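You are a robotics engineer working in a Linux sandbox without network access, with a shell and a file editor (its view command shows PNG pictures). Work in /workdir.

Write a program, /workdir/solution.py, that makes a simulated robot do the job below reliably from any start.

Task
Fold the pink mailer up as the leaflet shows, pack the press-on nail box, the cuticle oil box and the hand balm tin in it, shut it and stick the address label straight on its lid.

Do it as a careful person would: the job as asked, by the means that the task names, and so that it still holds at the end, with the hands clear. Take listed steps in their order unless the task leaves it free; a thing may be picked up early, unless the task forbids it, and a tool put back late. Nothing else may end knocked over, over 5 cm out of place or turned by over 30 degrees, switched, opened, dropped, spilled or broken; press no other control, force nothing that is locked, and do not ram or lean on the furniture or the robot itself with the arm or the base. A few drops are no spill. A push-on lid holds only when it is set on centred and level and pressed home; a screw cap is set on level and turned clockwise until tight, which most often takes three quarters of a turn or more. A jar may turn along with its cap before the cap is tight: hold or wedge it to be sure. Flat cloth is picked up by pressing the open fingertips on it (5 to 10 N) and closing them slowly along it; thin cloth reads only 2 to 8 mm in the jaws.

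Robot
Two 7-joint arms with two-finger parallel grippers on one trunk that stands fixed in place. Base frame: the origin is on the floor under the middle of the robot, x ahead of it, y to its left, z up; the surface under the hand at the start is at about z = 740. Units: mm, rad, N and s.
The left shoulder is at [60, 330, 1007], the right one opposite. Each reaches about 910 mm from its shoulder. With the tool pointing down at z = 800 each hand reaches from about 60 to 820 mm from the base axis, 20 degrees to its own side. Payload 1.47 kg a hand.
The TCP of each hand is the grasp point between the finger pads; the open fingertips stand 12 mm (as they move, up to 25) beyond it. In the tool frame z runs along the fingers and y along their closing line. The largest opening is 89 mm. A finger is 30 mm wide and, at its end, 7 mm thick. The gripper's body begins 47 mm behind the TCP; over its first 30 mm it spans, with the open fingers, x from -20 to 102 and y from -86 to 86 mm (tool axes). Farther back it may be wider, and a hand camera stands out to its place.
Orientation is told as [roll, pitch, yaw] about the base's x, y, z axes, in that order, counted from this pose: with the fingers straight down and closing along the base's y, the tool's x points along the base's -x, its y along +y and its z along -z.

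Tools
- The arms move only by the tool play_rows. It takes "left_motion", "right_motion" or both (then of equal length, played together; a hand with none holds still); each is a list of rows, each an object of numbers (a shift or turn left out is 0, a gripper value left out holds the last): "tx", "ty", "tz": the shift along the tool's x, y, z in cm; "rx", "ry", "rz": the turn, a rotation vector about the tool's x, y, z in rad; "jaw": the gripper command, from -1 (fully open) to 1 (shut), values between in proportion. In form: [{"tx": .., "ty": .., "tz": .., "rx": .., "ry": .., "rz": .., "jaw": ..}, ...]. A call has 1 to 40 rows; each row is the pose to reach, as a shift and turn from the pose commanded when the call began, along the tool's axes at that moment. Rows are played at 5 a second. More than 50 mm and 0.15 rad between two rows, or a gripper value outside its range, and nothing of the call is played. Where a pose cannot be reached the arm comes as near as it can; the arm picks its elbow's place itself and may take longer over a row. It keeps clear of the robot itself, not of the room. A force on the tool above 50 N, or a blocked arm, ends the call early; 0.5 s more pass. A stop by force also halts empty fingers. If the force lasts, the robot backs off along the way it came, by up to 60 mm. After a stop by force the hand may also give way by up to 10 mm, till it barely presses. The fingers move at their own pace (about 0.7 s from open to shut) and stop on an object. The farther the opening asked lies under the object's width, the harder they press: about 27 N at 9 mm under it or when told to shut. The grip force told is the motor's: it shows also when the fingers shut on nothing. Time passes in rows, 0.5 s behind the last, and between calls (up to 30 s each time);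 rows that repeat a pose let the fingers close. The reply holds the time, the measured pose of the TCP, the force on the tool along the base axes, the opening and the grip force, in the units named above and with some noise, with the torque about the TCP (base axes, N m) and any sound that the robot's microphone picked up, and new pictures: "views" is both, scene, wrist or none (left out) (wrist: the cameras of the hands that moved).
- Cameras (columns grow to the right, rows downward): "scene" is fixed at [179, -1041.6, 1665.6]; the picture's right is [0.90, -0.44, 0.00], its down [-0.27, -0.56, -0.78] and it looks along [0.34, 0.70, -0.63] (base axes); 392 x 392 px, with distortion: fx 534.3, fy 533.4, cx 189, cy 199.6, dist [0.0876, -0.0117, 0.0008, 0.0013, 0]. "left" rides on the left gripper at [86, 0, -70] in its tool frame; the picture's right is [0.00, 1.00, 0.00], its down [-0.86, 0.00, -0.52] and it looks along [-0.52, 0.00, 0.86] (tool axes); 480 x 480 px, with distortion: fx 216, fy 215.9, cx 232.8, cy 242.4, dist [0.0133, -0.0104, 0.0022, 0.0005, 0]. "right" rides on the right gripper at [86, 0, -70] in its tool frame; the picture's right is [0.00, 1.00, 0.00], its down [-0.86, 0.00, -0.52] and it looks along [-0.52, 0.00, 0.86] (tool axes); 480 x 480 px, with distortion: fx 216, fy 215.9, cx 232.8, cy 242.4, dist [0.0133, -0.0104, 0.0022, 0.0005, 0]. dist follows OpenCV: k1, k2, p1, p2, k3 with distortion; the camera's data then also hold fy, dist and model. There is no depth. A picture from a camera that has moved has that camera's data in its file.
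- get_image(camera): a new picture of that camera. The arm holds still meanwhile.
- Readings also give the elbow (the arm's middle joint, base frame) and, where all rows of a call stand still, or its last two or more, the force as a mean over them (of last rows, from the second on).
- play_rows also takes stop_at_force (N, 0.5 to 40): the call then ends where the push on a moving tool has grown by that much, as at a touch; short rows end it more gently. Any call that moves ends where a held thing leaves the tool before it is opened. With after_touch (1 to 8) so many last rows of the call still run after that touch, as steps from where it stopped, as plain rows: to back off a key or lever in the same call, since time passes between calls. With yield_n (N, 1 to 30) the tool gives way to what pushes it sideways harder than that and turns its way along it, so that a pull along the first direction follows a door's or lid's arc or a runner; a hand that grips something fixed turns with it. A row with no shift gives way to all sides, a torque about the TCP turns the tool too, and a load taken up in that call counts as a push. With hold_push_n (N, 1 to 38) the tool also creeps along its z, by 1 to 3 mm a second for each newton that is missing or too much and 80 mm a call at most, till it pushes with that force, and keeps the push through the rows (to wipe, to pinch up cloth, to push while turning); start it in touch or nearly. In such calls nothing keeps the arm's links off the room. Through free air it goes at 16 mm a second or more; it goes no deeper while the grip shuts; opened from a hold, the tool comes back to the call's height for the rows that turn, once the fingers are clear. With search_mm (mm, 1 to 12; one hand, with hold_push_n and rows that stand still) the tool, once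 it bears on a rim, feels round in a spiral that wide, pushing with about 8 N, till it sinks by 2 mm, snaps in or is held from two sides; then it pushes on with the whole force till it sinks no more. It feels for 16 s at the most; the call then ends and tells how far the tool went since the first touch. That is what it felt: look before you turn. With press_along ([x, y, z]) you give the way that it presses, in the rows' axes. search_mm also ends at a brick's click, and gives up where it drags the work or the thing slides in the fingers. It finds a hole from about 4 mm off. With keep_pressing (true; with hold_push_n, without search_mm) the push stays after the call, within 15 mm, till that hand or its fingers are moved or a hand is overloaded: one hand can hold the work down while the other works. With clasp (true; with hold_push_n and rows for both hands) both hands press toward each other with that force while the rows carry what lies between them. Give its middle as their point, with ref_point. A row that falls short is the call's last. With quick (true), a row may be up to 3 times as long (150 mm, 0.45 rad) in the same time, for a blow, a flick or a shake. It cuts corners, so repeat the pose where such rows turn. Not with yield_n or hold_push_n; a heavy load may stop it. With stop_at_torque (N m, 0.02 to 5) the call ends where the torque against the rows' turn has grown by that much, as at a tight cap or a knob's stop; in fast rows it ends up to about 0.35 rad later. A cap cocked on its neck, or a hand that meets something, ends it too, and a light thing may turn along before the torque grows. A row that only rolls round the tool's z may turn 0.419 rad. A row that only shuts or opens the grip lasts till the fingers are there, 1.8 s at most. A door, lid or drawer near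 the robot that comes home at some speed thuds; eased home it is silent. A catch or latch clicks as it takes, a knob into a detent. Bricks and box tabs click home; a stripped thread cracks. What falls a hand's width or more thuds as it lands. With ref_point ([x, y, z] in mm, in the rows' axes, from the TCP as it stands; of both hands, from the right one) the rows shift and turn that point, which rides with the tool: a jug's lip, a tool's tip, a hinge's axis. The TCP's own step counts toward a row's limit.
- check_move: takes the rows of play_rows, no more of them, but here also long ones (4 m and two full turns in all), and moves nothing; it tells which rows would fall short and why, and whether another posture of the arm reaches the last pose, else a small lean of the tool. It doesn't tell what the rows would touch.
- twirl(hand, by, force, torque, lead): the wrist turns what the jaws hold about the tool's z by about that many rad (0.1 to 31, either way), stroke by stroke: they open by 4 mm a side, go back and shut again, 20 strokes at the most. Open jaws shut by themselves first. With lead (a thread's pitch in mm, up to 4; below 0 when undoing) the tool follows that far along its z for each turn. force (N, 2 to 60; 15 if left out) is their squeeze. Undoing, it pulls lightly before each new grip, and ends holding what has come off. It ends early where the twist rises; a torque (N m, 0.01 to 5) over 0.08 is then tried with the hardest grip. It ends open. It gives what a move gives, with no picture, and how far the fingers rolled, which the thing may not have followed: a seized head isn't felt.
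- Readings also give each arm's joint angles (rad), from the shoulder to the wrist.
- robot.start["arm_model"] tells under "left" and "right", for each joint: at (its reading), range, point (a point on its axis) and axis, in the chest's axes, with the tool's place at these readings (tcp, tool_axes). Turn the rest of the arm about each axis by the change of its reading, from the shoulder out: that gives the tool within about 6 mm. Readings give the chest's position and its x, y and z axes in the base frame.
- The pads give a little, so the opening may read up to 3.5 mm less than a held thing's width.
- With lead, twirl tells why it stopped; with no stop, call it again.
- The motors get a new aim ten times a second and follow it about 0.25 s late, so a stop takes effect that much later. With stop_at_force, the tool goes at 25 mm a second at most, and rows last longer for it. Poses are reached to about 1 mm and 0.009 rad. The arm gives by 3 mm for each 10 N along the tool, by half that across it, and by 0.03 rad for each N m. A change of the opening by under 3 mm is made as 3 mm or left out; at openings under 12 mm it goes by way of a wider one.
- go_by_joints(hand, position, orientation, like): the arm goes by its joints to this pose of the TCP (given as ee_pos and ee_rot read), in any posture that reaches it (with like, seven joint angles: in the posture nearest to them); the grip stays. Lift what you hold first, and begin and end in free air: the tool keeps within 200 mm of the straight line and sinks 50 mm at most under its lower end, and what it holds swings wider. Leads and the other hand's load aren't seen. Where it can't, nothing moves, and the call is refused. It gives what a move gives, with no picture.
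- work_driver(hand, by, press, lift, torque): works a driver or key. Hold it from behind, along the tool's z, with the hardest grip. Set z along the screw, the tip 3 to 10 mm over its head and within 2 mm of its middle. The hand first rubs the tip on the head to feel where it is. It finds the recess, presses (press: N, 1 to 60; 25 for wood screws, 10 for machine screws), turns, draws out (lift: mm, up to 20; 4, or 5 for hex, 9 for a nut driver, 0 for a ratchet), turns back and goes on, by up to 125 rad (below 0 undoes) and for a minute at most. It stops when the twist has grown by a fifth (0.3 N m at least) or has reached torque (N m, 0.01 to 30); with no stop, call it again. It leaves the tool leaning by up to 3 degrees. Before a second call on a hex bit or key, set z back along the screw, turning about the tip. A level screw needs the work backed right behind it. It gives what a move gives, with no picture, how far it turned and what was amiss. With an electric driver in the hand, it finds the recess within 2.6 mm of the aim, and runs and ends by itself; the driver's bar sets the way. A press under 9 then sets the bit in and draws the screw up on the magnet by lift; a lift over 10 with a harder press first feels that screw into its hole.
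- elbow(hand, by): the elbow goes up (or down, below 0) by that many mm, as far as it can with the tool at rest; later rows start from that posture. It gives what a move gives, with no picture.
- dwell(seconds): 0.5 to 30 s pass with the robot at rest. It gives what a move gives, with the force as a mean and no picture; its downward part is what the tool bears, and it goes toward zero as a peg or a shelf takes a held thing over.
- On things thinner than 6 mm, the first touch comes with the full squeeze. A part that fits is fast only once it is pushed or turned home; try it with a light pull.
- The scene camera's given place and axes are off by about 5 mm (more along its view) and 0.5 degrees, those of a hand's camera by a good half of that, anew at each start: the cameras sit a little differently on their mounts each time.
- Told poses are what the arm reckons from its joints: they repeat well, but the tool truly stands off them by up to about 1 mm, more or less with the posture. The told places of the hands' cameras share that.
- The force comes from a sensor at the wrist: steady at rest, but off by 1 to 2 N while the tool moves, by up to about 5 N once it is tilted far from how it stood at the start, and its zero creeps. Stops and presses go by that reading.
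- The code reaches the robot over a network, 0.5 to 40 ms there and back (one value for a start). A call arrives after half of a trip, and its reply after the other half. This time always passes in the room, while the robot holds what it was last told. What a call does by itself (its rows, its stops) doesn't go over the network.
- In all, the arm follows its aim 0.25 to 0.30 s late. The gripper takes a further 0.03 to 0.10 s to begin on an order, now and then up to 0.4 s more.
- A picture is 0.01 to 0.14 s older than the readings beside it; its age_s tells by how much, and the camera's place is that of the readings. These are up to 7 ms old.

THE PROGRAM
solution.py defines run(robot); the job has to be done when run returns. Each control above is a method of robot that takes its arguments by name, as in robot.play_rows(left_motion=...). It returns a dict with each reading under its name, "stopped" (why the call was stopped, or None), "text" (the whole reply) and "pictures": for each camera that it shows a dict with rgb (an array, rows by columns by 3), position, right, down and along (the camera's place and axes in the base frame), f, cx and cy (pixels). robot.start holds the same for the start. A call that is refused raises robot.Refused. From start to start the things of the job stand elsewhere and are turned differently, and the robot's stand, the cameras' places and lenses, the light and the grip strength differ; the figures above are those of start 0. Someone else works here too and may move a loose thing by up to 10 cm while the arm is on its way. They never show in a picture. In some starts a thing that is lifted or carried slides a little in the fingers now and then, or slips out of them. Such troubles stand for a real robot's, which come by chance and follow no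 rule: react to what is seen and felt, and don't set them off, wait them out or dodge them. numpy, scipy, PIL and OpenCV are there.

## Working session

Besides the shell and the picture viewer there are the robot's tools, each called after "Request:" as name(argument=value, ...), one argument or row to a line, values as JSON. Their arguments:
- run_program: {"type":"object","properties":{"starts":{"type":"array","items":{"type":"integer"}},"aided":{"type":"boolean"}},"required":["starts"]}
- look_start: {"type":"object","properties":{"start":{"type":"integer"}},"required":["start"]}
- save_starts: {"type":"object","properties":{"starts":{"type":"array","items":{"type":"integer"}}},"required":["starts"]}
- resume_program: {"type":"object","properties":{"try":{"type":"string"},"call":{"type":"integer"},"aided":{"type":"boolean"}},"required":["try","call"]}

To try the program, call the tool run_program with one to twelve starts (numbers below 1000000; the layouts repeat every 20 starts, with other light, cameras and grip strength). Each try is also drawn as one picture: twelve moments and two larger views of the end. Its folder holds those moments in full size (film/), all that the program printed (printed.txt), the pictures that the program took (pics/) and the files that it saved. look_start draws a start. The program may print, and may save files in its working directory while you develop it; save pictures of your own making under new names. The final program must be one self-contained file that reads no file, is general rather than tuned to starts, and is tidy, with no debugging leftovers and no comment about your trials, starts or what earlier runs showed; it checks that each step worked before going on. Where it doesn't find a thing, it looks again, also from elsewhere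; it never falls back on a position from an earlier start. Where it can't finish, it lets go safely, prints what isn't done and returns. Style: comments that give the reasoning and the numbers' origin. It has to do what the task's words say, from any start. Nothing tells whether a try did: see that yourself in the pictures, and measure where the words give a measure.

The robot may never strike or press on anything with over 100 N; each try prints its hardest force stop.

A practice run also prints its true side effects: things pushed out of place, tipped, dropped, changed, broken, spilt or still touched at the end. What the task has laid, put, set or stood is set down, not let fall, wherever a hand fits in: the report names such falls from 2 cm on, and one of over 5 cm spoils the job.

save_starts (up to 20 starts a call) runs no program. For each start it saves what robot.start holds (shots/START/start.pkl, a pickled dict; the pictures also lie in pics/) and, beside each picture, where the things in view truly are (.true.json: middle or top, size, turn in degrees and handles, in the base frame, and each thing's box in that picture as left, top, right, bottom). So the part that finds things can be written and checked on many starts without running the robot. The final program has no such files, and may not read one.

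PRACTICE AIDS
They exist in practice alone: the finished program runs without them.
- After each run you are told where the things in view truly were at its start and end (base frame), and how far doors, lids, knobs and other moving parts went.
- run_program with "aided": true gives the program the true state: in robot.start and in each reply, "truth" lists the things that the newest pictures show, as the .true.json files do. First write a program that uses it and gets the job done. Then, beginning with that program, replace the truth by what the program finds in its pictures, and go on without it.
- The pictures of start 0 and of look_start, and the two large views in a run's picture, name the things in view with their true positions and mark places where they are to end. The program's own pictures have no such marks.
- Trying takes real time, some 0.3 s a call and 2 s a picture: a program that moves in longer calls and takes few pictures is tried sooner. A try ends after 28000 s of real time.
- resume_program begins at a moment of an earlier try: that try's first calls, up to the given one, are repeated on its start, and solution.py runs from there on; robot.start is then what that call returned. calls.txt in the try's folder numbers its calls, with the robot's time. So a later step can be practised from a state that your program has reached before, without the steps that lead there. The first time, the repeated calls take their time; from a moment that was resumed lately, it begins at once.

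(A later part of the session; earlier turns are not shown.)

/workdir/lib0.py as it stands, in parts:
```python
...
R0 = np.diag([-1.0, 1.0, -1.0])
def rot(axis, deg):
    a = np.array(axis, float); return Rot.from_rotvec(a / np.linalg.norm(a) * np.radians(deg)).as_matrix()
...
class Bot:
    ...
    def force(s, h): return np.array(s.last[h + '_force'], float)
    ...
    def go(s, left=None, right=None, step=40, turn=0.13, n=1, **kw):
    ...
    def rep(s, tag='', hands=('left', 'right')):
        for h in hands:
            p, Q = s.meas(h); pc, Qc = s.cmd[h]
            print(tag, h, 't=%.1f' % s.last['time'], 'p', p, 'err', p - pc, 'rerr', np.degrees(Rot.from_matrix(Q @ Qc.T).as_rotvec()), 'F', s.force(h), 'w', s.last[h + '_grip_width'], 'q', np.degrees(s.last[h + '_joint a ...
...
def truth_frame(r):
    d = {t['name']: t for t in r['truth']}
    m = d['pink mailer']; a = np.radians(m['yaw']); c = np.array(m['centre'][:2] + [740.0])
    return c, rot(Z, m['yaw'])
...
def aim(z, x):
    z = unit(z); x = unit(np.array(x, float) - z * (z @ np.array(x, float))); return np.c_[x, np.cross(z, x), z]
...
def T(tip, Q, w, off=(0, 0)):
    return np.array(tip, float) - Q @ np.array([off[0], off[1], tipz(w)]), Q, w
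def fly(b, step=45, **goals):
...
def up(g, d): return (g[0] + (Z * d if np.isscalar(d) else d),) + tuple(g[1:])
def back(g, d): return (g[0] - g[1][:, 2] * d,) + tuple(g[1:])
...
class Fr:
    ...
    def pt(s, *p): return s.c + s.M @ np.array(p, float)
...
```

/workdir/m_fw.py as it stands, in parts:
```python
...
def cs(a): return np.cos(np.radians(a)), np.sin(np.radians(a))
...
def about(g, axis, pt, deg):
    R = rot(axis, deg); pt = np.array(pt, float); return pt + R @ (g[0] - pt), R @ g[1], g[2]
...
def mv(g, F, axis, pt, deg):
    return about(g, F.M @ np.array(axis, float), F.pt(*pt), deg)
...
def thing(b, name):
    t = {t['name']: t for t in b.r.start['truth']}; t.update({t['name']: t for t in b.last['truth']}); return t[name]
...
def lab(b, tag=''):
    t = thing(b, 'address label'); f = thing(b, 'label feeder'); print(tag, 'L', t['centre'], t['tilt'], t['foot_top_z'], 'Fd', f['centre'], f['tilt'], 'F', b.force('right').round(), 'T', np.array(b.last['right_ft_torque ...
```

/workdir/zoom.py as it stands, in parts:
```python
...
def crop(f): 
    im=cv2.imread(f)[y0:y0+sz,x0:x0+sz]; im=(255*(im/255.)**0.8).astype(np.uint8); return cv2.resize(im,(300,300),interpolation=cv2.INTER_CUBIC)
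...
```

Request:
run_program(
  starts=[0,3,7],
  aided=true,
)

```text
start 0: the program ran to its end; ended at 18 s after 12 calls; force stops 9, the hardest at 70 N; side effects: none; picture: runs/050_start0/film.png
truly, at the start (base frame, mm): pink mailer middle [543.0, -113.0, 741.0], turned -74.0 degrees; press-on nail box middle [511.0, 213.0, 748.0], turned -100.0 degrees; pink mailer inside top [546.0, -112.0, 743.0], turned -74.0 degrees; cuticle oil box middle [623.0, 210.0, 750.0], turned 48.0 degrees; hand balm tin middle [696.0, 126.0, 749.0], turned -86.0 degrees; address label middle [532.0, -436.0, 815.0], turned -99.0 degrees; pink mailer right outer wall middle [579.0, -236.0, 741.0], turned to -0.0 degrees (shut 90.0, open 0.0); pink mailer right front ear middle [493.0, -254.0, 741.0], turned to -0.0 degrees (shut 90.0, open 0.0); pink mailer right wall top middle [588.0, -267.0, 741.0], turned to 0.0 degrees (shut 90.0, open 0.0); pink mailer right inner wall middle [597.0, -298.0, 741.0], turned to 0.0 degrees (shut 90.0, open 0.0); pink mailer right back ear middle [660.0, -205.0, 741.0], turned to 0.0 degrees (shut 90.0, open 0.0); pink mailer front wall middle [458.0, -138.0, 741.0], turned to 0.0 degrees (shut 90.0, open 0.0); label feeder middle [583.0, -443.0, 777.0], turned -99.0 degrees; pink mailer back wall middle [628.0, -88.0, 741.0], turned to -0.0 degrees (shut 90.0, open 0.0); pink mailer left inner wall middle [488.0, 72.0, 741.0], turned to 0.0 degrees (shut 90.0, open 0.0); pink mailer left wall top middle [497.0, 41.0, 741.0], turned to 0.0 degrees (shut 90.0, open 0.0)
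truly, at the end (base frame, mm): pink mailer middle [543.0, -113.0, 741.0], turned -74.0 degrees; press-on nail box middle [511.0, 213.0, 748.0], turned -100.0 degrees; pink mailer inside top [546.0, -112.0, 743.0], turned -74.0 degrees; cuticle oil box middle [623.0, 210.0, 750.0], turned 48.0 degrees; hand balm tin middle [696.0, 126.0, 749.0], turned -86.0 degrees; address label middle [555.0, -443.0, 815.0], turned -119.0 degrees; label feeder middle [600.0, -468.0, 777.0], turned -119.0 degrees; pink mailer right inner wall middle [597.0, -298.0, 741.0], turned to 0.0 degrees (shut 90.0, open 0.0); pink mailer right front ear middle [493.0, -254.0, 741.0], turned to -0.0 degrees (shut 90.0, open 0.0); pink mailer right wall top middle [588.0, -267.0, 741.0], turned to 0.0 degrees (shut 90.0, open 0.0); pink mailer right outer wall middle [579.0, -236.0, 741.0], turned to -0.0 degrees (shut 90.0, open 0.0); pink mailer left inner wall middle [488.0, 72.0, 741.0], turned to 0.0 degrees (shut 90.0, open 0.0); pink mailer left wall top middle [497.0, 41.0, 741.0], turned to 0.0 degrees (shut 90.0, open 0.0); pink mailer left outer wall middle [507.0, 10.0, 741.0], turned to -0.0 degrees (shut 90.0, open 0.0); pink mailer left front ear middle [425.0, -21.0, 741.0], turned to -0.0 degrees (shut 90.0, open 0.0); pink mailer right back ear middle [660.0, -205.0, 741.0], turned to 0.0 degrees (shut 90.0, open 0.0)
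truly, parts that move: pink mailer right outer wall turns from 90 (shut) to 0 (open) degrees: -0 at the start, -0 to -0 on the way, -0 at the end; pink mailer right front ear turns from 90 (shut) to 0 (open) degrees: -0 at the start, -0 to -0 on the way, -0 at the end; pink mailer right wall top turns from 90 (shut) to 0 (open) degrees: 0 at the start, 0 to 0 on the way, 0 at the end; pink mailer right inner wall turns from 90 (shut) to 0 (open) degrees: 0 at the start, 0 to 0 on the way, 0 at the end; pink mailer right back ear turns from 90 (shut) to 0 (open) degrees: 0 at the start, 0 to 0 on the way, 0 at the end; pink mailer front wall turns from 90 (shut) to 0 (open) degrees: 0 at the start, 0 to 0 on the way, 0 at the end; pink mailer back wall turns from 90 (shut) to 0 (open) degrees: -0 at the start, -0 to -0 on the way, -0 at the end; pink mailer left inner wall turns from 90 (shut) to 0 (open) degrees: 0 at the start, 0 to 0 on the way, 0 at the end
at right t=3.8 p [ 472.4 -370.5  889.9] err [0. 0. 0.] rerr [0. 0. 0.] F [-0.2 -1.2  0.7] w 88.8 q [-43.  46.  18.  90.  34. 111.  -4.]
   ! stopped in row 4 (right hand): the force on the tool passed its limit at 65 N (the readings are from after the stop); the commanded pose is now the measured one
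   ! stopped in row 4 (right hand): the force on the tool passed its limit at 64 N (the readings are from after the stop); the commanded pose is now the measured one
   ! stopped in row 5 (right hand): the force on the tool passed its limit at 66 N (the readings are from after the stop); the commanded pose is now the measured one
lift L [532.0, -436.0, 815.0] 0 [815.0, 816.0] Fd [583.0, -443.0, 777.0] 0 F [0. 0. 3.] T [-0.2  0.3  0.1] 0.0
   ! stopped in row 5 (right hand): the force on the tool passed its limit at 61 N (the readings are from after the stop); the commanded pose is now the measured one
1 L [532.0, -436.0, 815.0] 0 [815.0, 816.0] Fd [583.0, -444.0, 777.0] 0 F [1. 0. 2.] T [-1.7  0.1  1.2] 0.0
   ! stopped in row 5 (right hand): the force on the tool passed its limit at 58 N (the readings are from after the stop); the commanded pose is now the measured one
2 L [531.0, -436.0, 815.0] 0 [815.0, 816.0] Fd [582.0, -443.0, 777.0] 0 F [ 1. -1.  0.] T [-0.1  0.8  0.4] 0.0
   ! stopped in row 9 (right hand): the force on the tool passed its limit at 66 N (the readings are from after the stop); the commanded pose is now the measured one
3 L [531.0, -437.0, 815.0] 0 [815.0, 816.0] Fd [581.0, -444.0, 777.0] 0 F [-1. -2.  5.] T [-3.3  1.4 -0.6] 0.0
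   ! stopped in row 3 (right hand): the force on the tool passed its limit at 69 N (the readings are from after the stop); the commanded pose is now the measured one
4 L [535.0, -439.0, 815.0] 0 [815.0, 816.0] Fd [585.0, -448.0, 777.0] 0 F [-5. -5.  6.] T [-4.8  3.4 -1.7] 0.0
   ! stopped in row 2 (right hand): the force on the tool passed its limit at 70 N (the readings are from after the stop); the commanded pose is now the measured one
5 L [548.0, -456.0, 825.0] 11 [816.0, 835.0] Fd [596.0, -475.0, 788.0] 11 F [-1. -1. -0.] T [ 0.1  0.9 -0.7] 0.0
6 L [555.0, -443.0, 815.0] 0 [815.0, 816.0] Fd [600.0, -468.0, 777.0] 0 F [ 0. -0.  0.] T [-0.4  1.2  0.3] 0.0
7 L [555.0, -443.0, 815.0] 0 [815.0, 816.0] Fd [600.0, -468.0, 777.0] 0 F [ 0. -0.  0.] T [-0.4  1.2  0.6] 0.0
8 L [555.0, -443.0, 815.0] 0 [815.0, 816.0] Fd [600.0, -468.0, 777.0] 0 F [ 0. -0.  0.] T [-0.6  1.3  0.7] 0.0

start 3: the program crashed; ended at 0 s after 1 calls; force stops 0; side effects: none; picture: runs/050_start3/film.png
truly, at the start (base frame, mm): pink mailer middle [553.0, 11.0, 741.0], turned -81.0 degrees; press-on nail box middle [516.0, 360.0, 748.0], turned -118.0 degrees; pink mailer inside top [557.0, 11.0, 743.0], turned -81.0 degrees; cuticle oil box middle [615.0, 373.0, 750.0], turned -75.0 degrees; hand balm tin middle [713.0, 284.0, 749.0], turned -83.0 degrees; address label middle [553.0, -314.0, 815.0], turned -61.0 degrees; pink mailer left inner wall middle [523.0, 201.0, 741.0], turned to 0.0 degrees (shut 90.0, open 0.0); pink mailer right front ear middle [486.0, -123.0, 741.0], turned to -0.0 degrees (shut 90.0, open 0.0); pink mailer front wall middle [466.0, -3.0, 741.0], turned to 0.0 degrees (shut 90.0, open 0.0); pink mailer left wall top middle [528.0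, 169.0, 741.0], turned to 0.0 degrees (shut 90.0, open 0.0); pink mailer left outer wall middle [533.0, 137.0, 741.0], turned to -0.0 degrees (shut 90.0, open 0.0); pink mailer left back ear middle [620.0, 144.0, 741.0], turned to 0.0 degrees (shut 90.0, open 0.0); pink mailer right outer wall middle [573.0, -116.0, 741.0], turned to -0.0 degrees (shut 90.0, open 0.0); pink mailer right wall top middle [578.0, -148.0, 741.0], turned to 0.0 degrees (shut 90.0, open 0.0); pink mailer left front ear middle [448.0, 117.0, 741.0], turned to -0.0 degrees (shut 90.0, open 0.0); pink mailer right inner wall middle [583.0, -180.0, 741.0], turned to 0.0 degrees (shut 90.0, open 0.0)
truly, at the end (base frame, mm): pink mailer middle [553.0, 11.0, 741.0], turned -81.0 degrees; press-on nail box middle [516.0, 360.0, 748.0], turned -118.0 degrees; pink mailer inside top [557.0, 11.0, 743.0], turned -81.0 degrees; cuticle oil box middle [615.0, 373.0, 750.0], turned -75.0 degrees; hand balm tin middle [713.0, 284.0, 749.0], turned -83.0 degrees; address label middle [553.0, -314.0, 815.0], turned -61.0 degrees; pink mailer left inner wall middle [523.0, 201.0, 741.0], turned to 0.0 degrees (shut 90.0, open 0.0); pink mailer right front ear middle [486.0, -123.0, 741.0], turned to -0.0 degrees (shut 90.0, open 0.0); pink mailer front wall middle [466.0, -3.0, 741.0], turned to 0.0 degrees (shut 90.0, open 0.0); pink mailer left wall top middle [528.0, 169.0, 741.0], turned to 0.0 degrees (shut 90.0, open 0.0); pink mailer left outer wall middle [533.0, 137.0, 741.0], turned to -0.0 degrees (shut 90.0, open 0.0); pink mailer left back ear middle [620.0, 144.0, 741.0], turned to 0.0 degrees (shut 90.0, open 0.0); pink mailer right outer wall middle [573.0, -116.0, 741.0], turned to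 -0.0 degrees (shut 90.0, open 0.0); pink mailer right wall top middle [578.0, -148.0, 741.0], turned to 0.0 degrees (shut 90.0, open 0.0); pink mailer left front ear middle [448.0, 117.0, 741.0], turned to -0.0 degrees (shut 90.0, open 0.0); pink mailer right inner wall middle [583.0, -180.0, 741.0], turned to 0.0 degrees (shut 90.0, open 0.0)
truly, parts that move: pink mailer left inner wall turns from 90 (shut) to 0 (open) degrees: 0 at the start, 0 to 0 on the way, 0 at the end; pink mailer right front ear turns from 90 (shut) to 0 (open) degrees: -0 at the start, -0 to -0 on the way, -0 at the end; pink mailer front wall turns from 90 (shut) to 0 (open) degrees: 0 at the start, 0 to 0 on the way, 0 at the end; pink mailer left wall top turns from 90 (shut) to 0 (open) degrees: 0 at the start, 0 to 0 on the way, 0 at the end; pink mailer left outer wall turns from 90 (shut) to 0 (open) degrees: -0 at the start, -0 to -0 on the way, -0 at the end; pink mailer left back ear turns from 90 (shut) to 0 (open) degrees: 0 at the start, 0 to 0 on the way, 0 at the end; pink mailer right outer wall turns from 90 (shut) to 0 (open) degrees: -0 at the start, -0 to -0 on the way, -0 at the end; pink mailer right wall top turns from 90 (shut) to 0 (open) degrees: 0 at the start, 0 to 0 on the way, 0 at the end
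Traceback (most recent call last):
  File "solution.py", line 311, in run
    byj(b, 'right', up(G(20, 50), 60), [-60, 60, 25, 89, 40, 100, -40]); b.rep('at', ['right'])
    ~~~^^^^^^^^^^^^^^^^^^^^^^^^^^^^^^^^^^^^^^^^^^^^^^^^^^^^^^^^^^^^^^^^
  File "solution.py", line 302, in byj
    b.last = b.r.go_by_joints(hand=h, position=[float(x) for x in g[0]], orientation=[float(x) for x in R2rpy(g[1])], **kw); b.cmd[h] = b.meas(h)
             ~~~~~~~~~~~~~~~~^^^^^^^^^^^^^^^^^^^^^^^^^^^^^^^^^^^^^^^^^^^^^^^^^^^^^^^^^^^^^^^^^^^^^^^^^^^^^^^^^^^^^^^^^^^^^^
Refused: it found no way there; nothing moved

start 7: the program ran to its end; ended at 18 s after 12 calls; force stops 0; side effects: no label is still touched; picture: runs/050_start7/film.png
truly, at the start (base frame, mm): pink mailer middle [506.0, 24.0, 741.0], turned -70.0 degrees; press-on nail box middle [443.0, 340.0, 748.0], turned -18.0 degrees; pink mailer inside top [510.0, 26.0, 743.0], turned -70.0 degrees; cuticle oil box middle [549.0, 312.0, 750.0], turned 112.0 degrees; hand balm tin middle [639.0, 301.0, 749.0], turned -82.0 degrees; address label middle [531.0, -294.0, 815.0], turned -85.0 degrees; pink mailer right front ear middle [466.0, -120.0, 741.0], turned to -0.0 degrees (shut 90.0, open 0.0); pink mailer front wall middle [423.0, -7.0, 741.0], turned to 0.0 degrees (shut 90.0, open 0.0); pink mailer right outer wall middle [551.0, -96.0, 741.0], turned to -0.0 degrees (shut 90.0, open 0.0); pink mailer right wall top middle [562.0, -127.0, 741.0], turned to 0.0 degrees (shut 90.0, open 0.0); pink mailer right inner wall middle [573.0, -157.0, 741.0], turned to 0.0 degrees (shut 90.0, open 0.0); pink mailer right back ear middle [630.0, -59.0, 741.0], turned to 0.0 degrees (shut 90.0, open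 0.0); pink mailer back wall middle [589.0, 55.0, 741.0], turned to -0.0 degrees (shut 90.0, open 0.0); pink mailer left front ear middle [382.0, 107.0, 741.0], turned to -0.0 degrees (shut 90.0, open 0.0); pink mailer left inner wall middle [439.0, 205.0, 741.0], turned to 0.0 degrees (shut 90.0, open 0.0); label feeder middle [582.0, -290.0, 777.0], turned -85.0 degrees
truly, at the end (base frame, mm): pink mailer middle [506.0, 24.0, 741.0], turned -70.0 degrees; press-on nail box middle [443.0, 340.0, 748.0], turned -18.0 degrees; pink mailer inside top [510.0, 26.0, 743.0], turned -70.0 degrees; cuticle oil box middle [549.0, 312.0, 750.0], turned 112.0 degrees; hand balm tin middle [639.0, 301.0, 749.0], turned -82.0 degrees; address label middle [531.0, -292.0, 827.0], turned -85.0 degrees; label feeder middle [582.0, -290.0, 778.0], turned -85.0 degrees; pink mailer right inner wall middle [573.0, -157.0, 741.0], turned to 0.0 degrees (shut 90.0, open 0.0); pink mailer right wall top middle [562.0, -127.0, 741.0], turned to 0.0 degrees (shut 90.0, open 0.0); pink mailer right front ear middle [466.0, -120.0, 741.0], turned to -0.0 degrees (shut 90.0, open 0.0); pink mailer right outer wall middle [551.0, -96.0, 741.0], turned to -0.0 degrees (shut 90.0, open 0.0); pink mailer right back ear middle [630.0, -59.0, 741.0], turned to 0.0 degrees (shut 90.0, open 0.0); pink mailer left inner wall middle [439.0, 205.0, 741.0], turned to 0.0 degrees (shut 90.0, open 0.0); pink mailer left wall top middle [450.0, 175.0, 741.0], turned to 0.0 degrees (shut 90.0, open 0.0); pink mailer left outer wall middle [462.0, 144.0, 741.0], turned to -0.0 degrees (shut 90.0, open 0.0); pink mailer left front ear middle [382.0, 107.0, 741.0], turned to -0.0 degrees (shut 90.0, open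 0.0)
truly, parts that move: pink mailer right front ear turns from 90 (shut) to 0 (open) degrees: -0 at the start, -0 to -0 on the way, -0 at the end; pink mailer front wall turns from 90 (shut) to 0 (open) degrees: 0 at the start, 0 to 0 on the way, 0 at the end; pink mailer right outer wall turns from 90 (shut) to 0 (open) degrees: -0 at the start, -0 to -0 on the way, -0 at the end; pink mailer right wall top turns from 90 (shut) to 0 (open) degrees: 0 at the start, 0 to 0 on the way, 0 at the end; pink mailer right inner wall turns from 90 (shut) to 0 (open) degrees: 0 at the start, 0 to 0 on the way, 0 at the end; pink mailer right back ear turns from 90 (shut) to 0 (open) degrees: 0 at the start, 0 to 0 on the way, 0 at the end; pink mailer back wall turns from 90 (shut) to 0 (open) degrees: -0 at the start, -0 to -0 on the way, -0 at the end; pink mailer left front ear turns from 90 (shut) to 0 (open) degrees: -0 at the start, -0 to -0 on the way, -0 at the end
at right t=5.8 p [ 513.3 -406.2  875.3] err [0. 0. 0.] rerr [0. 0. 0.] F [-0.1 -0.1 -0.1] w 88.7 q [ -5.  64. -48.  85.  82. 142. 112.]
pitch L [531.0, -294.0, 815.0] 0 [815.0, 816.0] Fd [582.0, -290.0, 777.0] 0 F [-0.  0.  2.] T [ 1.7 -0.5 -0.3] 0.3
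1 L [531.0, -294.0, 819.0] 0 [815.0, 824.0] Fd [582.0, -290.0, 777.0] 0 F [ 1.  1. -2.] T [-0.2  0.  -0.6] 0.3
2 L [531.0, -294.0, 820.0] 0 [815.0, 825.0] Fd [582.0, -290.0, 777.0] 0 F [ 0.  1. -8.] T [-3.   0.5 -1.6] 0.7
3 L [531.0, -294.0, 821.0] 0 [815.0, 827.0] Fd [582.0, -290.0, 778.0] 0 F [ -1.   1. -10.] T [-3.7  0.7 -1.5] 1.4
4 L [531.0, -293.0, 822.0] 0 [815.0, 830.0] Fd [582.0, -290.0, 778.0] 0 F [ -0.   2. -10.] T [-3.4  0.7 -0.9] 2.0
5 L [531.0, -293.0, 824.0] 0 [815.0, 832.0] Fd [582.0, -290.0, 777.0] 0 F [  1.   3. -10.] T [-3.1  0.6 -1. ] 2.7
6 L [531.0, -293.0, 825.0] 0 [815.0, 834.0] Fd [582.0, -290.0, 777.0] 0 F [  1.   2. -10.] T [-3.2  0.7 -0.6] 3.7
7 L [531.0, -292.0, 826.0] 0 [815.0, 836.0] Fd [582.0, -290.0, 777.0] 0 F [  2.   4. -11.] T [-3.6  1.  -0.2] 4.1
8 L [531.0, -292.0, 827.0] 0 [815.0, 838.0] Fd [582.0, -290.0, 778.0] 0 F [  1.   4. -11.] T [-3.7  1.   0.1] 4.4
```

```bash
cd /workdir; python3 - <<'EOF'
import cv2,glob,numpy as np
fs=sorted(glob.glob('runs/050_start7/pics/*right.png')); print(fs)
ims=[cv2.resize(cv2.imread(f)[130:330,130:330],(400,400),interpolation=cv2.INTER_CUBIC) for f in (fs[0],fs[1],fs[2],fs[3],fs[5],fs[-1])]
cv2.imwrite('v/a.png',np.vstack([np.hstack(ims[:3]),np.hstack(ims[3:])]))
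EOF
```

```text
['runs/050_start7/pics/000_right.png', 'runs/050_start7/pics/004_right.png', 'runs/050_start7/pics/005_right.png', 'runs/050_start7/pics/006_right.png', 'runs/050_start7/pics/007_right.png', 'runs/050_start7/pics/008_right.png', 'runs/050_start7/pics/009_right.png', 'runs/050_start7/pics/010_right.png', 'runs/050_start7/pics/012_right.png', 'runs/050_start7/pics/013_right.png', 'runs/050_start7/pics/014_right.png']
```

View /workdir/v/a.png

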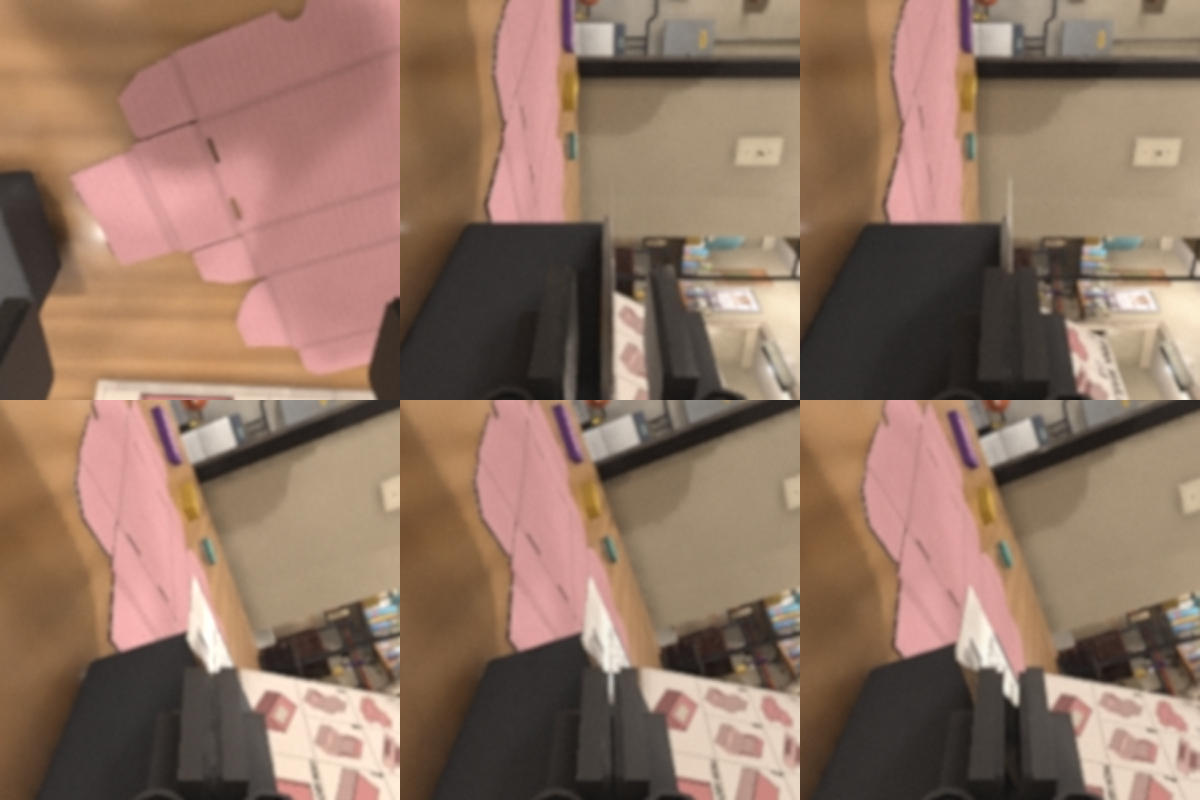

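```bash
cd /workdir; cat runs/050_start7/calls.txt | cut -c1-150 | head -6; cat > m_exp.py <<'EOF'
def run(robot):
    b = Bot(robot)
    L = Fr([531, -294, 815.3], rot(Z, -85))
    Q = aim(-X, -Y)
    G = lambda w, du=0: L(T([48 - 12 + du, -27, 0], Q, 0))[:2] + (w,)
    f0 = b.force('right'); print(f0, b.last['right_ft_torque'])
    for k in (8, 10, 11, 12, 14, 17, 20, 24, 28):
        b.go(right=up(G(20), k), n=2, views='wrist'); lab(b, k)
EOF
cat lib0.py m_fw.py m_exp.py > solution.py
```

```text
1 5.8 s go_by_joints
2 6.8 s play_rows
3 7.7 s play_rows
4 9.7 s play_rows
5 10.9 s play_rows
6 11.8 s play_rows
```

Request:
resume_program(
  try="050_start7",
  call=3,
  aided=true,
)

```text
start 7: the program ran to its end; ended at 16 s after 9 calls; force stops 0; side effects: no label is still touched; picture: runs/051_start7/film.png
truly, at the start (base frame, mm): pink mailer middle [506.0, 24.0, 741.0], turned -70.0 degrees; press-on nail box middle [443.0, 340.0, 748.0], turned -18.0 degrees; pink mailer inside top [510.0, 26.0, 743.0], turned -70.0 degrees; cuticle oil box middle [549.0, 312.0, 750.0], turned 112.0 degrees; hand balm tin middle [639.0, 301.0, 749.0], turned -82.0 degrees; address label middle [531.0, -294.0, 815.0], turned -85.0 degrees; pink mailer right front ear middle [466.0, -120.0, 741.0], turned to -0.0 degrees (shut 90.0, open 0.0); pink mailer front wall middle [423.0, -7.0, 741.0], turned to 0.0 degrees (shut 90.0, open 0.0); pink mailer right outer wall middle [551.0, -96.0, 741.0], turned to -0.0 degrees (shut 90.0, open 0.0); pink mailer right wall top middle [562.0, -127.0, 741.0], turned to 0.0 degrees (shut 90.0, open 0.0); pink mailer right inner wall middle [573.0, -157.0, 741.0], turned to 0.0 degrees (shut 90.0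, open 0.0); pink mailer right back ear middle [630.0, -59.0, 741.0], turned to 0.0 degrees (shut 90.0, open 0.0); pink mailer back wall middle [589.0, 55.0, 741.0], turned to -0.0 degrees (shut 90.0, open 0.0); pink mailer left front ear middle [382.0, 107.0, 741.0], turned to -0.0 degrees (shut 90.0, open 0.0); pink mailer left inner wall middle [439.0, 205.0, 741.0], turned to 0.0 degrees (shut 90.0, open 0.0); label feeder middle [582.0, -290.0, 777.0], turned -85.0 degrees
truly, at the end (base frame, mm): pink mailer middle [506.0, 24.0, 741.0], turned -70.0 degrees; press-on nail box middle [443.0, 340.0, 748.0], turned -18.0 degrees; pink mailer inside top [510.0, 26.0, 743.0], turned -70.0 degrees; cuticle oil box middle [549.0, 312.0, 750.0], turned 112.0 degrees; hand balm tin middle [639.0, 301.0, 749.0], turned -82.0 degrees; address label middle [531.0, -290.0, 826.0], turned -85.0 degrees; label feeder middle [582.0, -290.0, 777.0], turned -85.0 degrees; pink mailer right inner wall middle [573.0, -157.0, 741.0], turned to 0.0 degrees (shut 90.0, open 0.0); pink mailer right wall top middle [562.0, -127.0, 741.0], turned to 0.0 degrees (shut 90.0, open 0.0); pink mailer right front ear middle [466.0, -120.0, 741.0], turned to -0.0 degrees (shut 90.0, open 0.0); pink mailer right outer wall middle [551.0, -96.0, 741.0], turned to -0.0 degrees (shut 90.0, open 0.0); pink mailer right back ear middle [630.0, -59.0, 741.0], turned to 0.0 degrees (shut 90.0, open 0.0); pink mailer left inner wall middle [439.0, 205.0, 741.0], turned to 0.0 degrees (shut 90.0, open 0.0); pink mailer left wall top middle [450.0, 175.0, 741.0], turned to 0.0 degrees (shut 90.0, open 0.0); pink mailer left outer wall middle [462.0, 144.0, 741.0], turned to -0.0 degrees (shut 90.0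, open 0.0); pink mailer left front ear middle [382.0, 107.0, 741.0], turned to -0.0 degrees (shut 90.0, open 0.0)
truly, parts that move: pink mailer right front ear turns from 90 (shut) to 0 (open) degrees: -0 at the start, -0 to -0 on the way, -0 at the end; pink mailer front wall turns from 90 (shut) to 0 (open) degrees: 0 at the start, 0 to 0 on the way, 0 at the end; pink mailer right outer wall turns from 90 (shut) to 0 (open) degrees: -0 at the start, -0 to -0 on the way, -0 at the end; pink mailer right wall top turns from 90 (shut) to 0 (open) degrees: 0 at the start, 0 to 0 on the way, 0 at the end; pink mailer right inner wall turns from 90 (shut) to 0 (open) degrees: 0 at the start, 0 to 0 on the way, 0 at the end; pink mailer right back ear turns from 90 (shut) to 0 (open) degrees: 0 at the start, 0 to 0 on the way, 0 at the end; pink mailer back wall turns from 90 (shut) to 0 (open) degrees: -0 at the start, -0 to -0 on the way, -0 at the end; pink mailer left front ear turns from 90 (shut) to 0 (open) degrees: -0 at the start, -0 to -0 on the way, -0 at the end
[-0.4  0.   0. ] [0.02, -0.03, -0.06]
8 L [531.0, -294.0, 815.0] 0 [815.0, 816.0] Fd [582.0, -290.0, 777.0] 0 F [ 0.  0. -0.] T [ 0.2 -0.2 -0.1] 20.1
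10 L [531.0, -294.0, 816.0] 0 [815.0, 817.0] Fd [582.0, -290.0, 777.0] 0 F [-0.  0. -0.] T [ 0.5 -0.2 -0.6] 20.1
11 L [531.0, -294.0, 821.0] 0 [815.0, 826.0] Fd [582.0, -290.0, 777.0] 0 F [-0.  0. -1.] T [ 0.6 -0.1 -0.1] 20.1
12 L [531.0, -294.0, 823.0] 0 [815.0, 831.0] Fd [582.0, -290.0, 777.0] 0 F [ 0.  0. -1.] T [ 0.1 -0.2 -0.5] 20.4
14 L [531.0, -294.0, 819.0] 0 [815.0, 822.0] Fd [582.0, -290.0, 777.0] 0 F [ 0.  0. -0.] T [ 0.1 -0.1  0. ] 20.1
17 L [531.0, -294.0, 820.0] 0 [815.0, 826.0] Fd [582.0, -290.0, 777.0] 0 F [-0. -0. -0.] T [ 0.2 -0.2 -0.7] 20.1
20 L [531.0, -293.0, 822.0] 0 [815.0, 830.0] Fd [582.0, -290.0, 777.0] 0 F [-0. -0. -0.] T [ 0.4 -0.1 -0.6] 20.1
24 L [531.0, -291.0, 825.0] 0 [815.0, 835.0] Fd [582.0, -290.0, 777.0] 0 F [-0. -0. -0.] T [ 0.4 -0.2 -0.2] 20.1
28 L [531.0, -290.0, 826.0] 0 [815.0, 837.0] Fd [582.0, -290.0, 777.0] 0 F [ 0.  0. -0.] T [ 0.5 -0.2 -0.1] 20.1
```

```bash
cd /workdir; cat > crop.py <<'EOF'
import cv2,glob,numpy as np,sys
# crop.py cam x0 y0 size out idx...
run=sorted(glob.glob('/workdir/runs/*'))[-1]; cam=sys.argv[1]; x0,y0,sz,S=map(int,sys.argv[2:6])
fs=sorted(glob.glob(run+'/pics/*%s.png'%cam)); idx=[int(a) for a in sys.argv[6:]]
a=[cv2.resize((255*(cv2.imread(fs[i])[y0:y0+sz,x0:x0+sz]/255.)**0.75).astype(np.uint8),(S,S),interpolation=cv2.INTER_CUBIC) for i in idx]
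n=min(len(a),1280//S)
while len(a)%n: a.append(a[0]*0)
cv2.imwrite('/workdir/v/a.png',np.vstack([np.hstack(a[i:i+n]) for i in range(0,len(a),n)]))
EOF
python3 crop.py right 160 150 160 320 -8 -7 -6 -5 -4 -3 -2 -1
```

```text
(no output)
```

View /workdir/v/a.png

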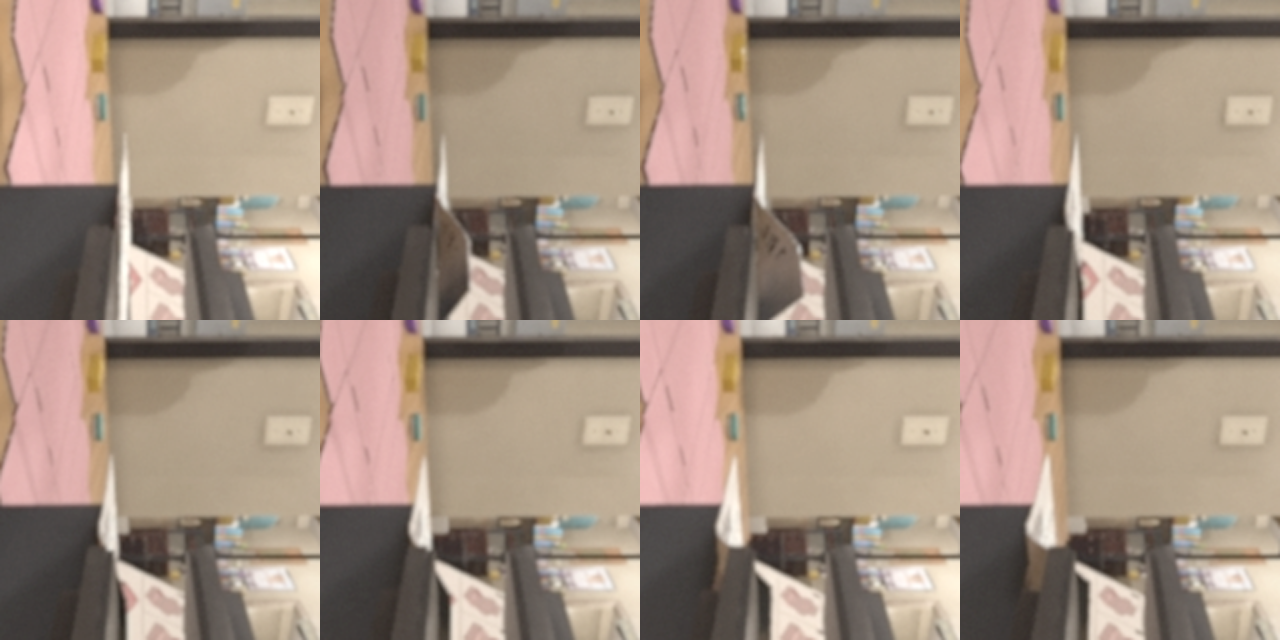

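```bash
cd /workdir; cat > m_exp.py <<'EOF'
def run(robot):
    b = Bot(robot)
    L = Fr([531, -294, 815.3], rot(Z, -85))
    Q = aim(-X, -Y)
    G = lambda w, du=0, dv=0: L(T([48 - 12 + du, -27 + dv, 0], Q, 0))[:2] + (w,)
    def l2(tag):
        t = thing(b, 'address label'); print(tag, L.M.T @ (np.array(t['centre']) - L.c), t['foot_top_z'], t['tilt'], 'F', L.M.T @ b.force('right'), b.last['right_grip_width'])
    for k in np.arange(10.5, 15.1, 0.5):
        b.go(right=up(G(20), k), n=3, views='wrist'); l2(k)
    # grip the freed column and roll it up about the next hinge
    g = up(G(0), 5); g = mv(G(0), L, -Y, (16, 0, 0), 15)
    b.go(right=g, n=6, views='wrist'); l2('grip')
    for a in (25, 35, 45):
        b.go(right=mv(G(0), L, -Y, (16, 0, 0), a), n=3, views='wrist'); l2(a)
    for k in (1, 2, 3, 4, 6, 8, 12, 16, 22, 30):
        b.go(right=up(mv(G(0), L, -Y, (16, 0, 0), 45), L.M @ np.array([-(32 - np.sqrt(32 ** 2 - k ** 2)), 0, k])), n=3, views='wrist'); l2(k)
EOF
cat lib0.py m_fw.py m_exp.py > solution.py
```

```text
(no output)
```

Request:
resume_program(
  try="050_start7",
  call=3,
  aided=true,
)

```text
start 7: the program ran to its end; ended at 36 s after 24 calls; force stops 0; side effects: no label is still touched; picture: runs/052_start7/film.png
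truly, at the start (base frame, mm): pink mailer middle [506.0, 24.0, 741.0], turned -70.0 degrees; press-on nail box middle [443.0, 340.0, 748.0], turned -18.0 degrees; pink mailer inside top [510.0, 26.0, 743.0], turned -70.0 degrees; cuticle oil box middle [549.0, 312.0, 750.0], turned 112.0 degrees; hand balm tin middle [639.0, 301.0, 749.0], turned -82.0 degrees; address label middle [531.0, -294.0, 815.0], turned -85.0 degrees; pink mailer right front ear middle [466.0, -120.0, 741.0], turned to -0.0 degrees (shut 90.0, open 0.0); pink mailer front wall middle [423.0, -7.0, 741.0], turned to 0.0 degrees (shut 90.0, open 0.0); pink mailer right outer wall middle [551.0, -96.0, 741.0], turned to -0.0 degrees (shut 90.0, open 0.0); pink mailer right wall top middle [562.0, -127.0, 741.0], turned to 0.0 degrees (shut 90.0, open 0.0); pink mailer right inner wall middle [573.0, -157.0, 741.0], turned to 0.0 degrees (shut 90.0, open 0.0); pink mailer right back ear middle [630.0, -59.0, 741.0], turned to 0.0 degrees (shut 90.0, open 0.0); pink mailer back wall middle [589.0, 55.0, 741.0], turned to -0.0 degrees (shut 90.0, open 0.0); pink mailer left front ear middle [382.0, 107.0, 741.0], turned to -0.0 degrees (shut 90.0, open 0.0); pink mailer left inner wall middle [439.0, 205.0, 741.0], turned to 0.0 degrees (shut 90.0, open 0.0); label feeder middle [582.0, -290.0, 777.0], turned -85.0 degrees
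truly, at the end (base frame, mm): pink mailer middle [506.0, 24.0, 741.0], turned -70.0 degrees; press-on nail box middle [443.0, 340.0, 748.0], turned -18.0 degrees; pink mailer inside top [510.0, 26.0, 743.0], turned -70.0 degrees; cuticle oil box middle [549.0, 312.0, 750.0], turned 112.0 degrees; hand balm tin middle [639.0, 301.0, 749.0], turned -82.0 degrees; address label middle [532.0, -271.0, 840.0], turned -84.0 degrees; label feeder middle [582.0, -290.0, 777.0], turned -85.0 degrees; pink mailer right inner wall middle [573.0, -157.0, 741.0], turned to 0.0 degrees (shut 90.0, open 0.0); pink mailer right wall top middle [562.0, -127.0, 741.0], turned to 0.0 degrees (shut 90.0, open 0.0); pink mailer right front ear middle [466.0, -120.0, 741.0], turned to -0.0 degrees (shut 90.0, open 0.0); pink mailer right outer wall middle [551.0, -96.0, 741.0], turned to -0.0 degrees (shut 90.0, open 0.0); pink mailer right back ear middle [630.0, -59.0, 741.0], turned to 0.0 degrees (shut 90.0, open 0.0); pink mailer left inner wall middle [439.0, 205.0, 741.0], turned to 0.0 degrees (shut 90.0, open 0.0); pink mailer front wall middle [423.0, -7.0, 741.0], turned to 0.0 degrees (shut 90.0, open 0.0); pink mailer left wall top middle [450.0, 175.0, 741.0], turned to 0.0 degrees (shut 90.0, open 0.0); pink mailer left outer wall middle [462.0, 144.0, 741.0], turned to -0.0 degrees (shut 90.0, open 0.0)
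truly, parts that move: pink mailer right front ear turns from 90 (shut) to 0 (open) degrees: -0 at the start, -0 to -0 on the way, -0 at the end; pink mailer front wall turns from 90 (shut) to 0 (open) degrees: 0 at the start, 0 to 0 on the way, 0 at the end; pink mailer right outer wall turns from 90 (shut) to 0 (open) degrees: -0 at the start, -0 to -0 on the way, -0 at the end; pink mailer right wall top turns from 90 (shut) to 0 (open) degrees: 0 at the start, 0 to 0 on the way, 0 at the end; pink mailer right inner wall turns from 90 (shut) to 0 (open) degrees: 0 at the start, 0 to 0 on the way, 0 at the end; pink mailer right back ear turns from 90 (shut) to 0 (open) degrees: 0 at the start, 0 to 0 on the way, 0 at the end; pink mailer back wall turns from 90 (shut) to 0 (open) degrees: -0 at the start, -0 to -0 on the way, -0 at the end; pink mailer left front ear turns from 90 (shut) to 0 (open) degrees: -0 at the start, -0 to -0 on the way, -0 at the end
10.5 [0.  0.  0.7] [815.0, 818.0] 0 F [-0.1 -0.3 -0.1] 20.1
11.0 [0.  0.  4.7] [815.0, 825.0] 0 F [-0.3 -0.2 -0.2] 20.1
11.5 [0.  0.  4.7] [815.0, 824.0] 0 F [-0.3 -0.1 -0.2] 20.1
12.0 [0.  0.  8.7] [815.0, 834.0] 0 F [-0.4 -0.4  0. ] 20.1
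12.5 [0.  0.  8.7] [815.0, 833.0] 0 F [-0.3 -0.3 -0.2] 20.1
13.0 [0.  0.  9.7] [815.0, 835.0] 0 F [-0.5  0.4 -0.8] 20.4
13.5 [0.  0.  9.7] [815.0, 834.0] 0 F [-0.4  0.3 -0.8] 20.1
14.0 [-1.   0.1 10.7] [815.0, 836.0] 0 F [-0.3  0.2 -0.7] 20.4
14.5 [-1.   0.1  9.7] [815.0, 836.0] 0 F [-0.4  0.  -0.7] 20.1
15.0 [-1.   0.1 10.7] [815.0, 837.0] 0 F [-0.5  0.1 -0.9] 20.4
grip [-2.7  3.3  3.7] [815.0, 824.0] 0 F [-0.  -0.4  0.5] 0.3
25 [-3.7  3.3  6.7] [815.0, 829.0] 0 F [ 0.6 -2.3  1.8] 0.3
35 [-4.7  3.4  8.7] [815.0, 834.0] 0 F [ 0.1 -1.2  1.1] 0.3
45 [-5.7  3.5 10.7] [815.0, 838.0] 0 F [ 0.8 -3.   3.6] 0.7
1 [-5.7  3.5 10.7] [815.0, 838.0] 0 F [-0.  -1.6  2.7] 0.3
2 [-6.7  3.6 11.7] [815.0, 838.0] 0 F [ 0.1 -0.1  0.8] 0.3
3 [-6.7  3.6 11.7] [815.0, 839.0] 2 F [0. 0. 0.] 0.3
4 [-6.7  3.6 12.7] [815.0, 840.0] 4 F [ 0.2 -0.2  0. ] 0.3
6 [-6.7  3.6 13.7] [815.0, 842.0] 7 F [-0.  -0.1 -0.2] 0.3
8 [-6.7  3.6 14.7] [815.0, 844.0] 11 F [-0.3 -0.2 -0.5] 0.3
12 [-7.8  2.7 16.7] [815.0, 848.0] 18 F [-0.5  0.1 -0.4] 0.3
16 [-9.8  2.9 18.7] [815.0, 853.0] 20 F [-0.  -0.2 -0.5] 0.3
22 [-12.8   3.1  21.7] [815.0, 859.0] 25 F [ 0.3 -0.3 -0.1] 0.3
30 [-22.8   3.   24.7] [813.0, 866.0] 32 F [ 0.3 -0.4 -0.1] 0.3
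```

```bash
cd /workdir
cat > m_exp.py <<'EOF'
def LG(a, w=0, hinge=(16, 0, 0), depth=12):
    g = T([48 - depth, -27, 0], aim(-X, Y), 0)
    return up(about(g, -Y, (16, 0, 0), a), np.array(hinge, float) - [16, 0, 0])[:2] + (w,)
def run(robot):
    b = Bot(robot); b.rep('start')
    L = Fr([532, -436, 815.3], rot(Z, -99)); F = Fr(*truth_frame(b.last))
    def l2(tag, L=L):
        t = thing(b, 'address label'); print(tag, L.M.T @ (np.array(t['centre']) - L.c), t['foot_top_z'], t['yaw'], t['tilt'], 'F', L.M.T @ b.force('right'), b.last['right_grip_width'], b.force('left'))
    fly(b, right=up(L(LG(45, 24)), 120), left=(np.array([470, 200, 1000.]), rot(Z, 180) @ R0, 0), views='scene'); b.rep('above', ['right'])
    g = back(L(LG(0, 24)), 35); b.go(right=up(g, 50)); b.go(right=g); b.rep('beside', ['right'])
    b.go(right=L(LG(0, 24)), views='wrist'); b.go(right=L(LG(0, 0)), n=5, views='wrist'); l2('shut')
    for a in (10, 20, 30, 40):
        b.go(right=L(LG(a)), n=3, views='wrist'); l2(a)
    for e in (8, 16, 24, 32, 40):
        b.go(right=L(LG(40, hinge=(-16 + 32 * cs(e)[0], 0, 32 * cs(e)[1]))), n=3, views='wrist'); l2(e)
    h0 = np.array([-16 + 32 * cs(40)[0], 0, 32 * cs(40)[1]])
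    for e in (8, 16, 24, 32, 40):
        b.go(right=L(LG(40, hinge=h0 + (-32 + 32 * cs(e)[0], 0, 32 * cs(e)[1]))), n=3, views='wrist'); l2(e)
    b.go(right=up(b.cmd['right'], 40), views='both'); l2('free')
    b.go(right=L(LG(10, hinge=(16, 0, 80))), views='both'); l2('level')
    Tg = Fr(F.pt(20, 0, 62.5), F.M)
    b.go(right=Tg(LG(10, hinge=(16, 0, 70))), views='both'); l2('over', Tg); b.rep('over', ['right'])
EOF
cat lib0.py m_fw.py m_exp.py > solution.py
```

```text
(no output)
```

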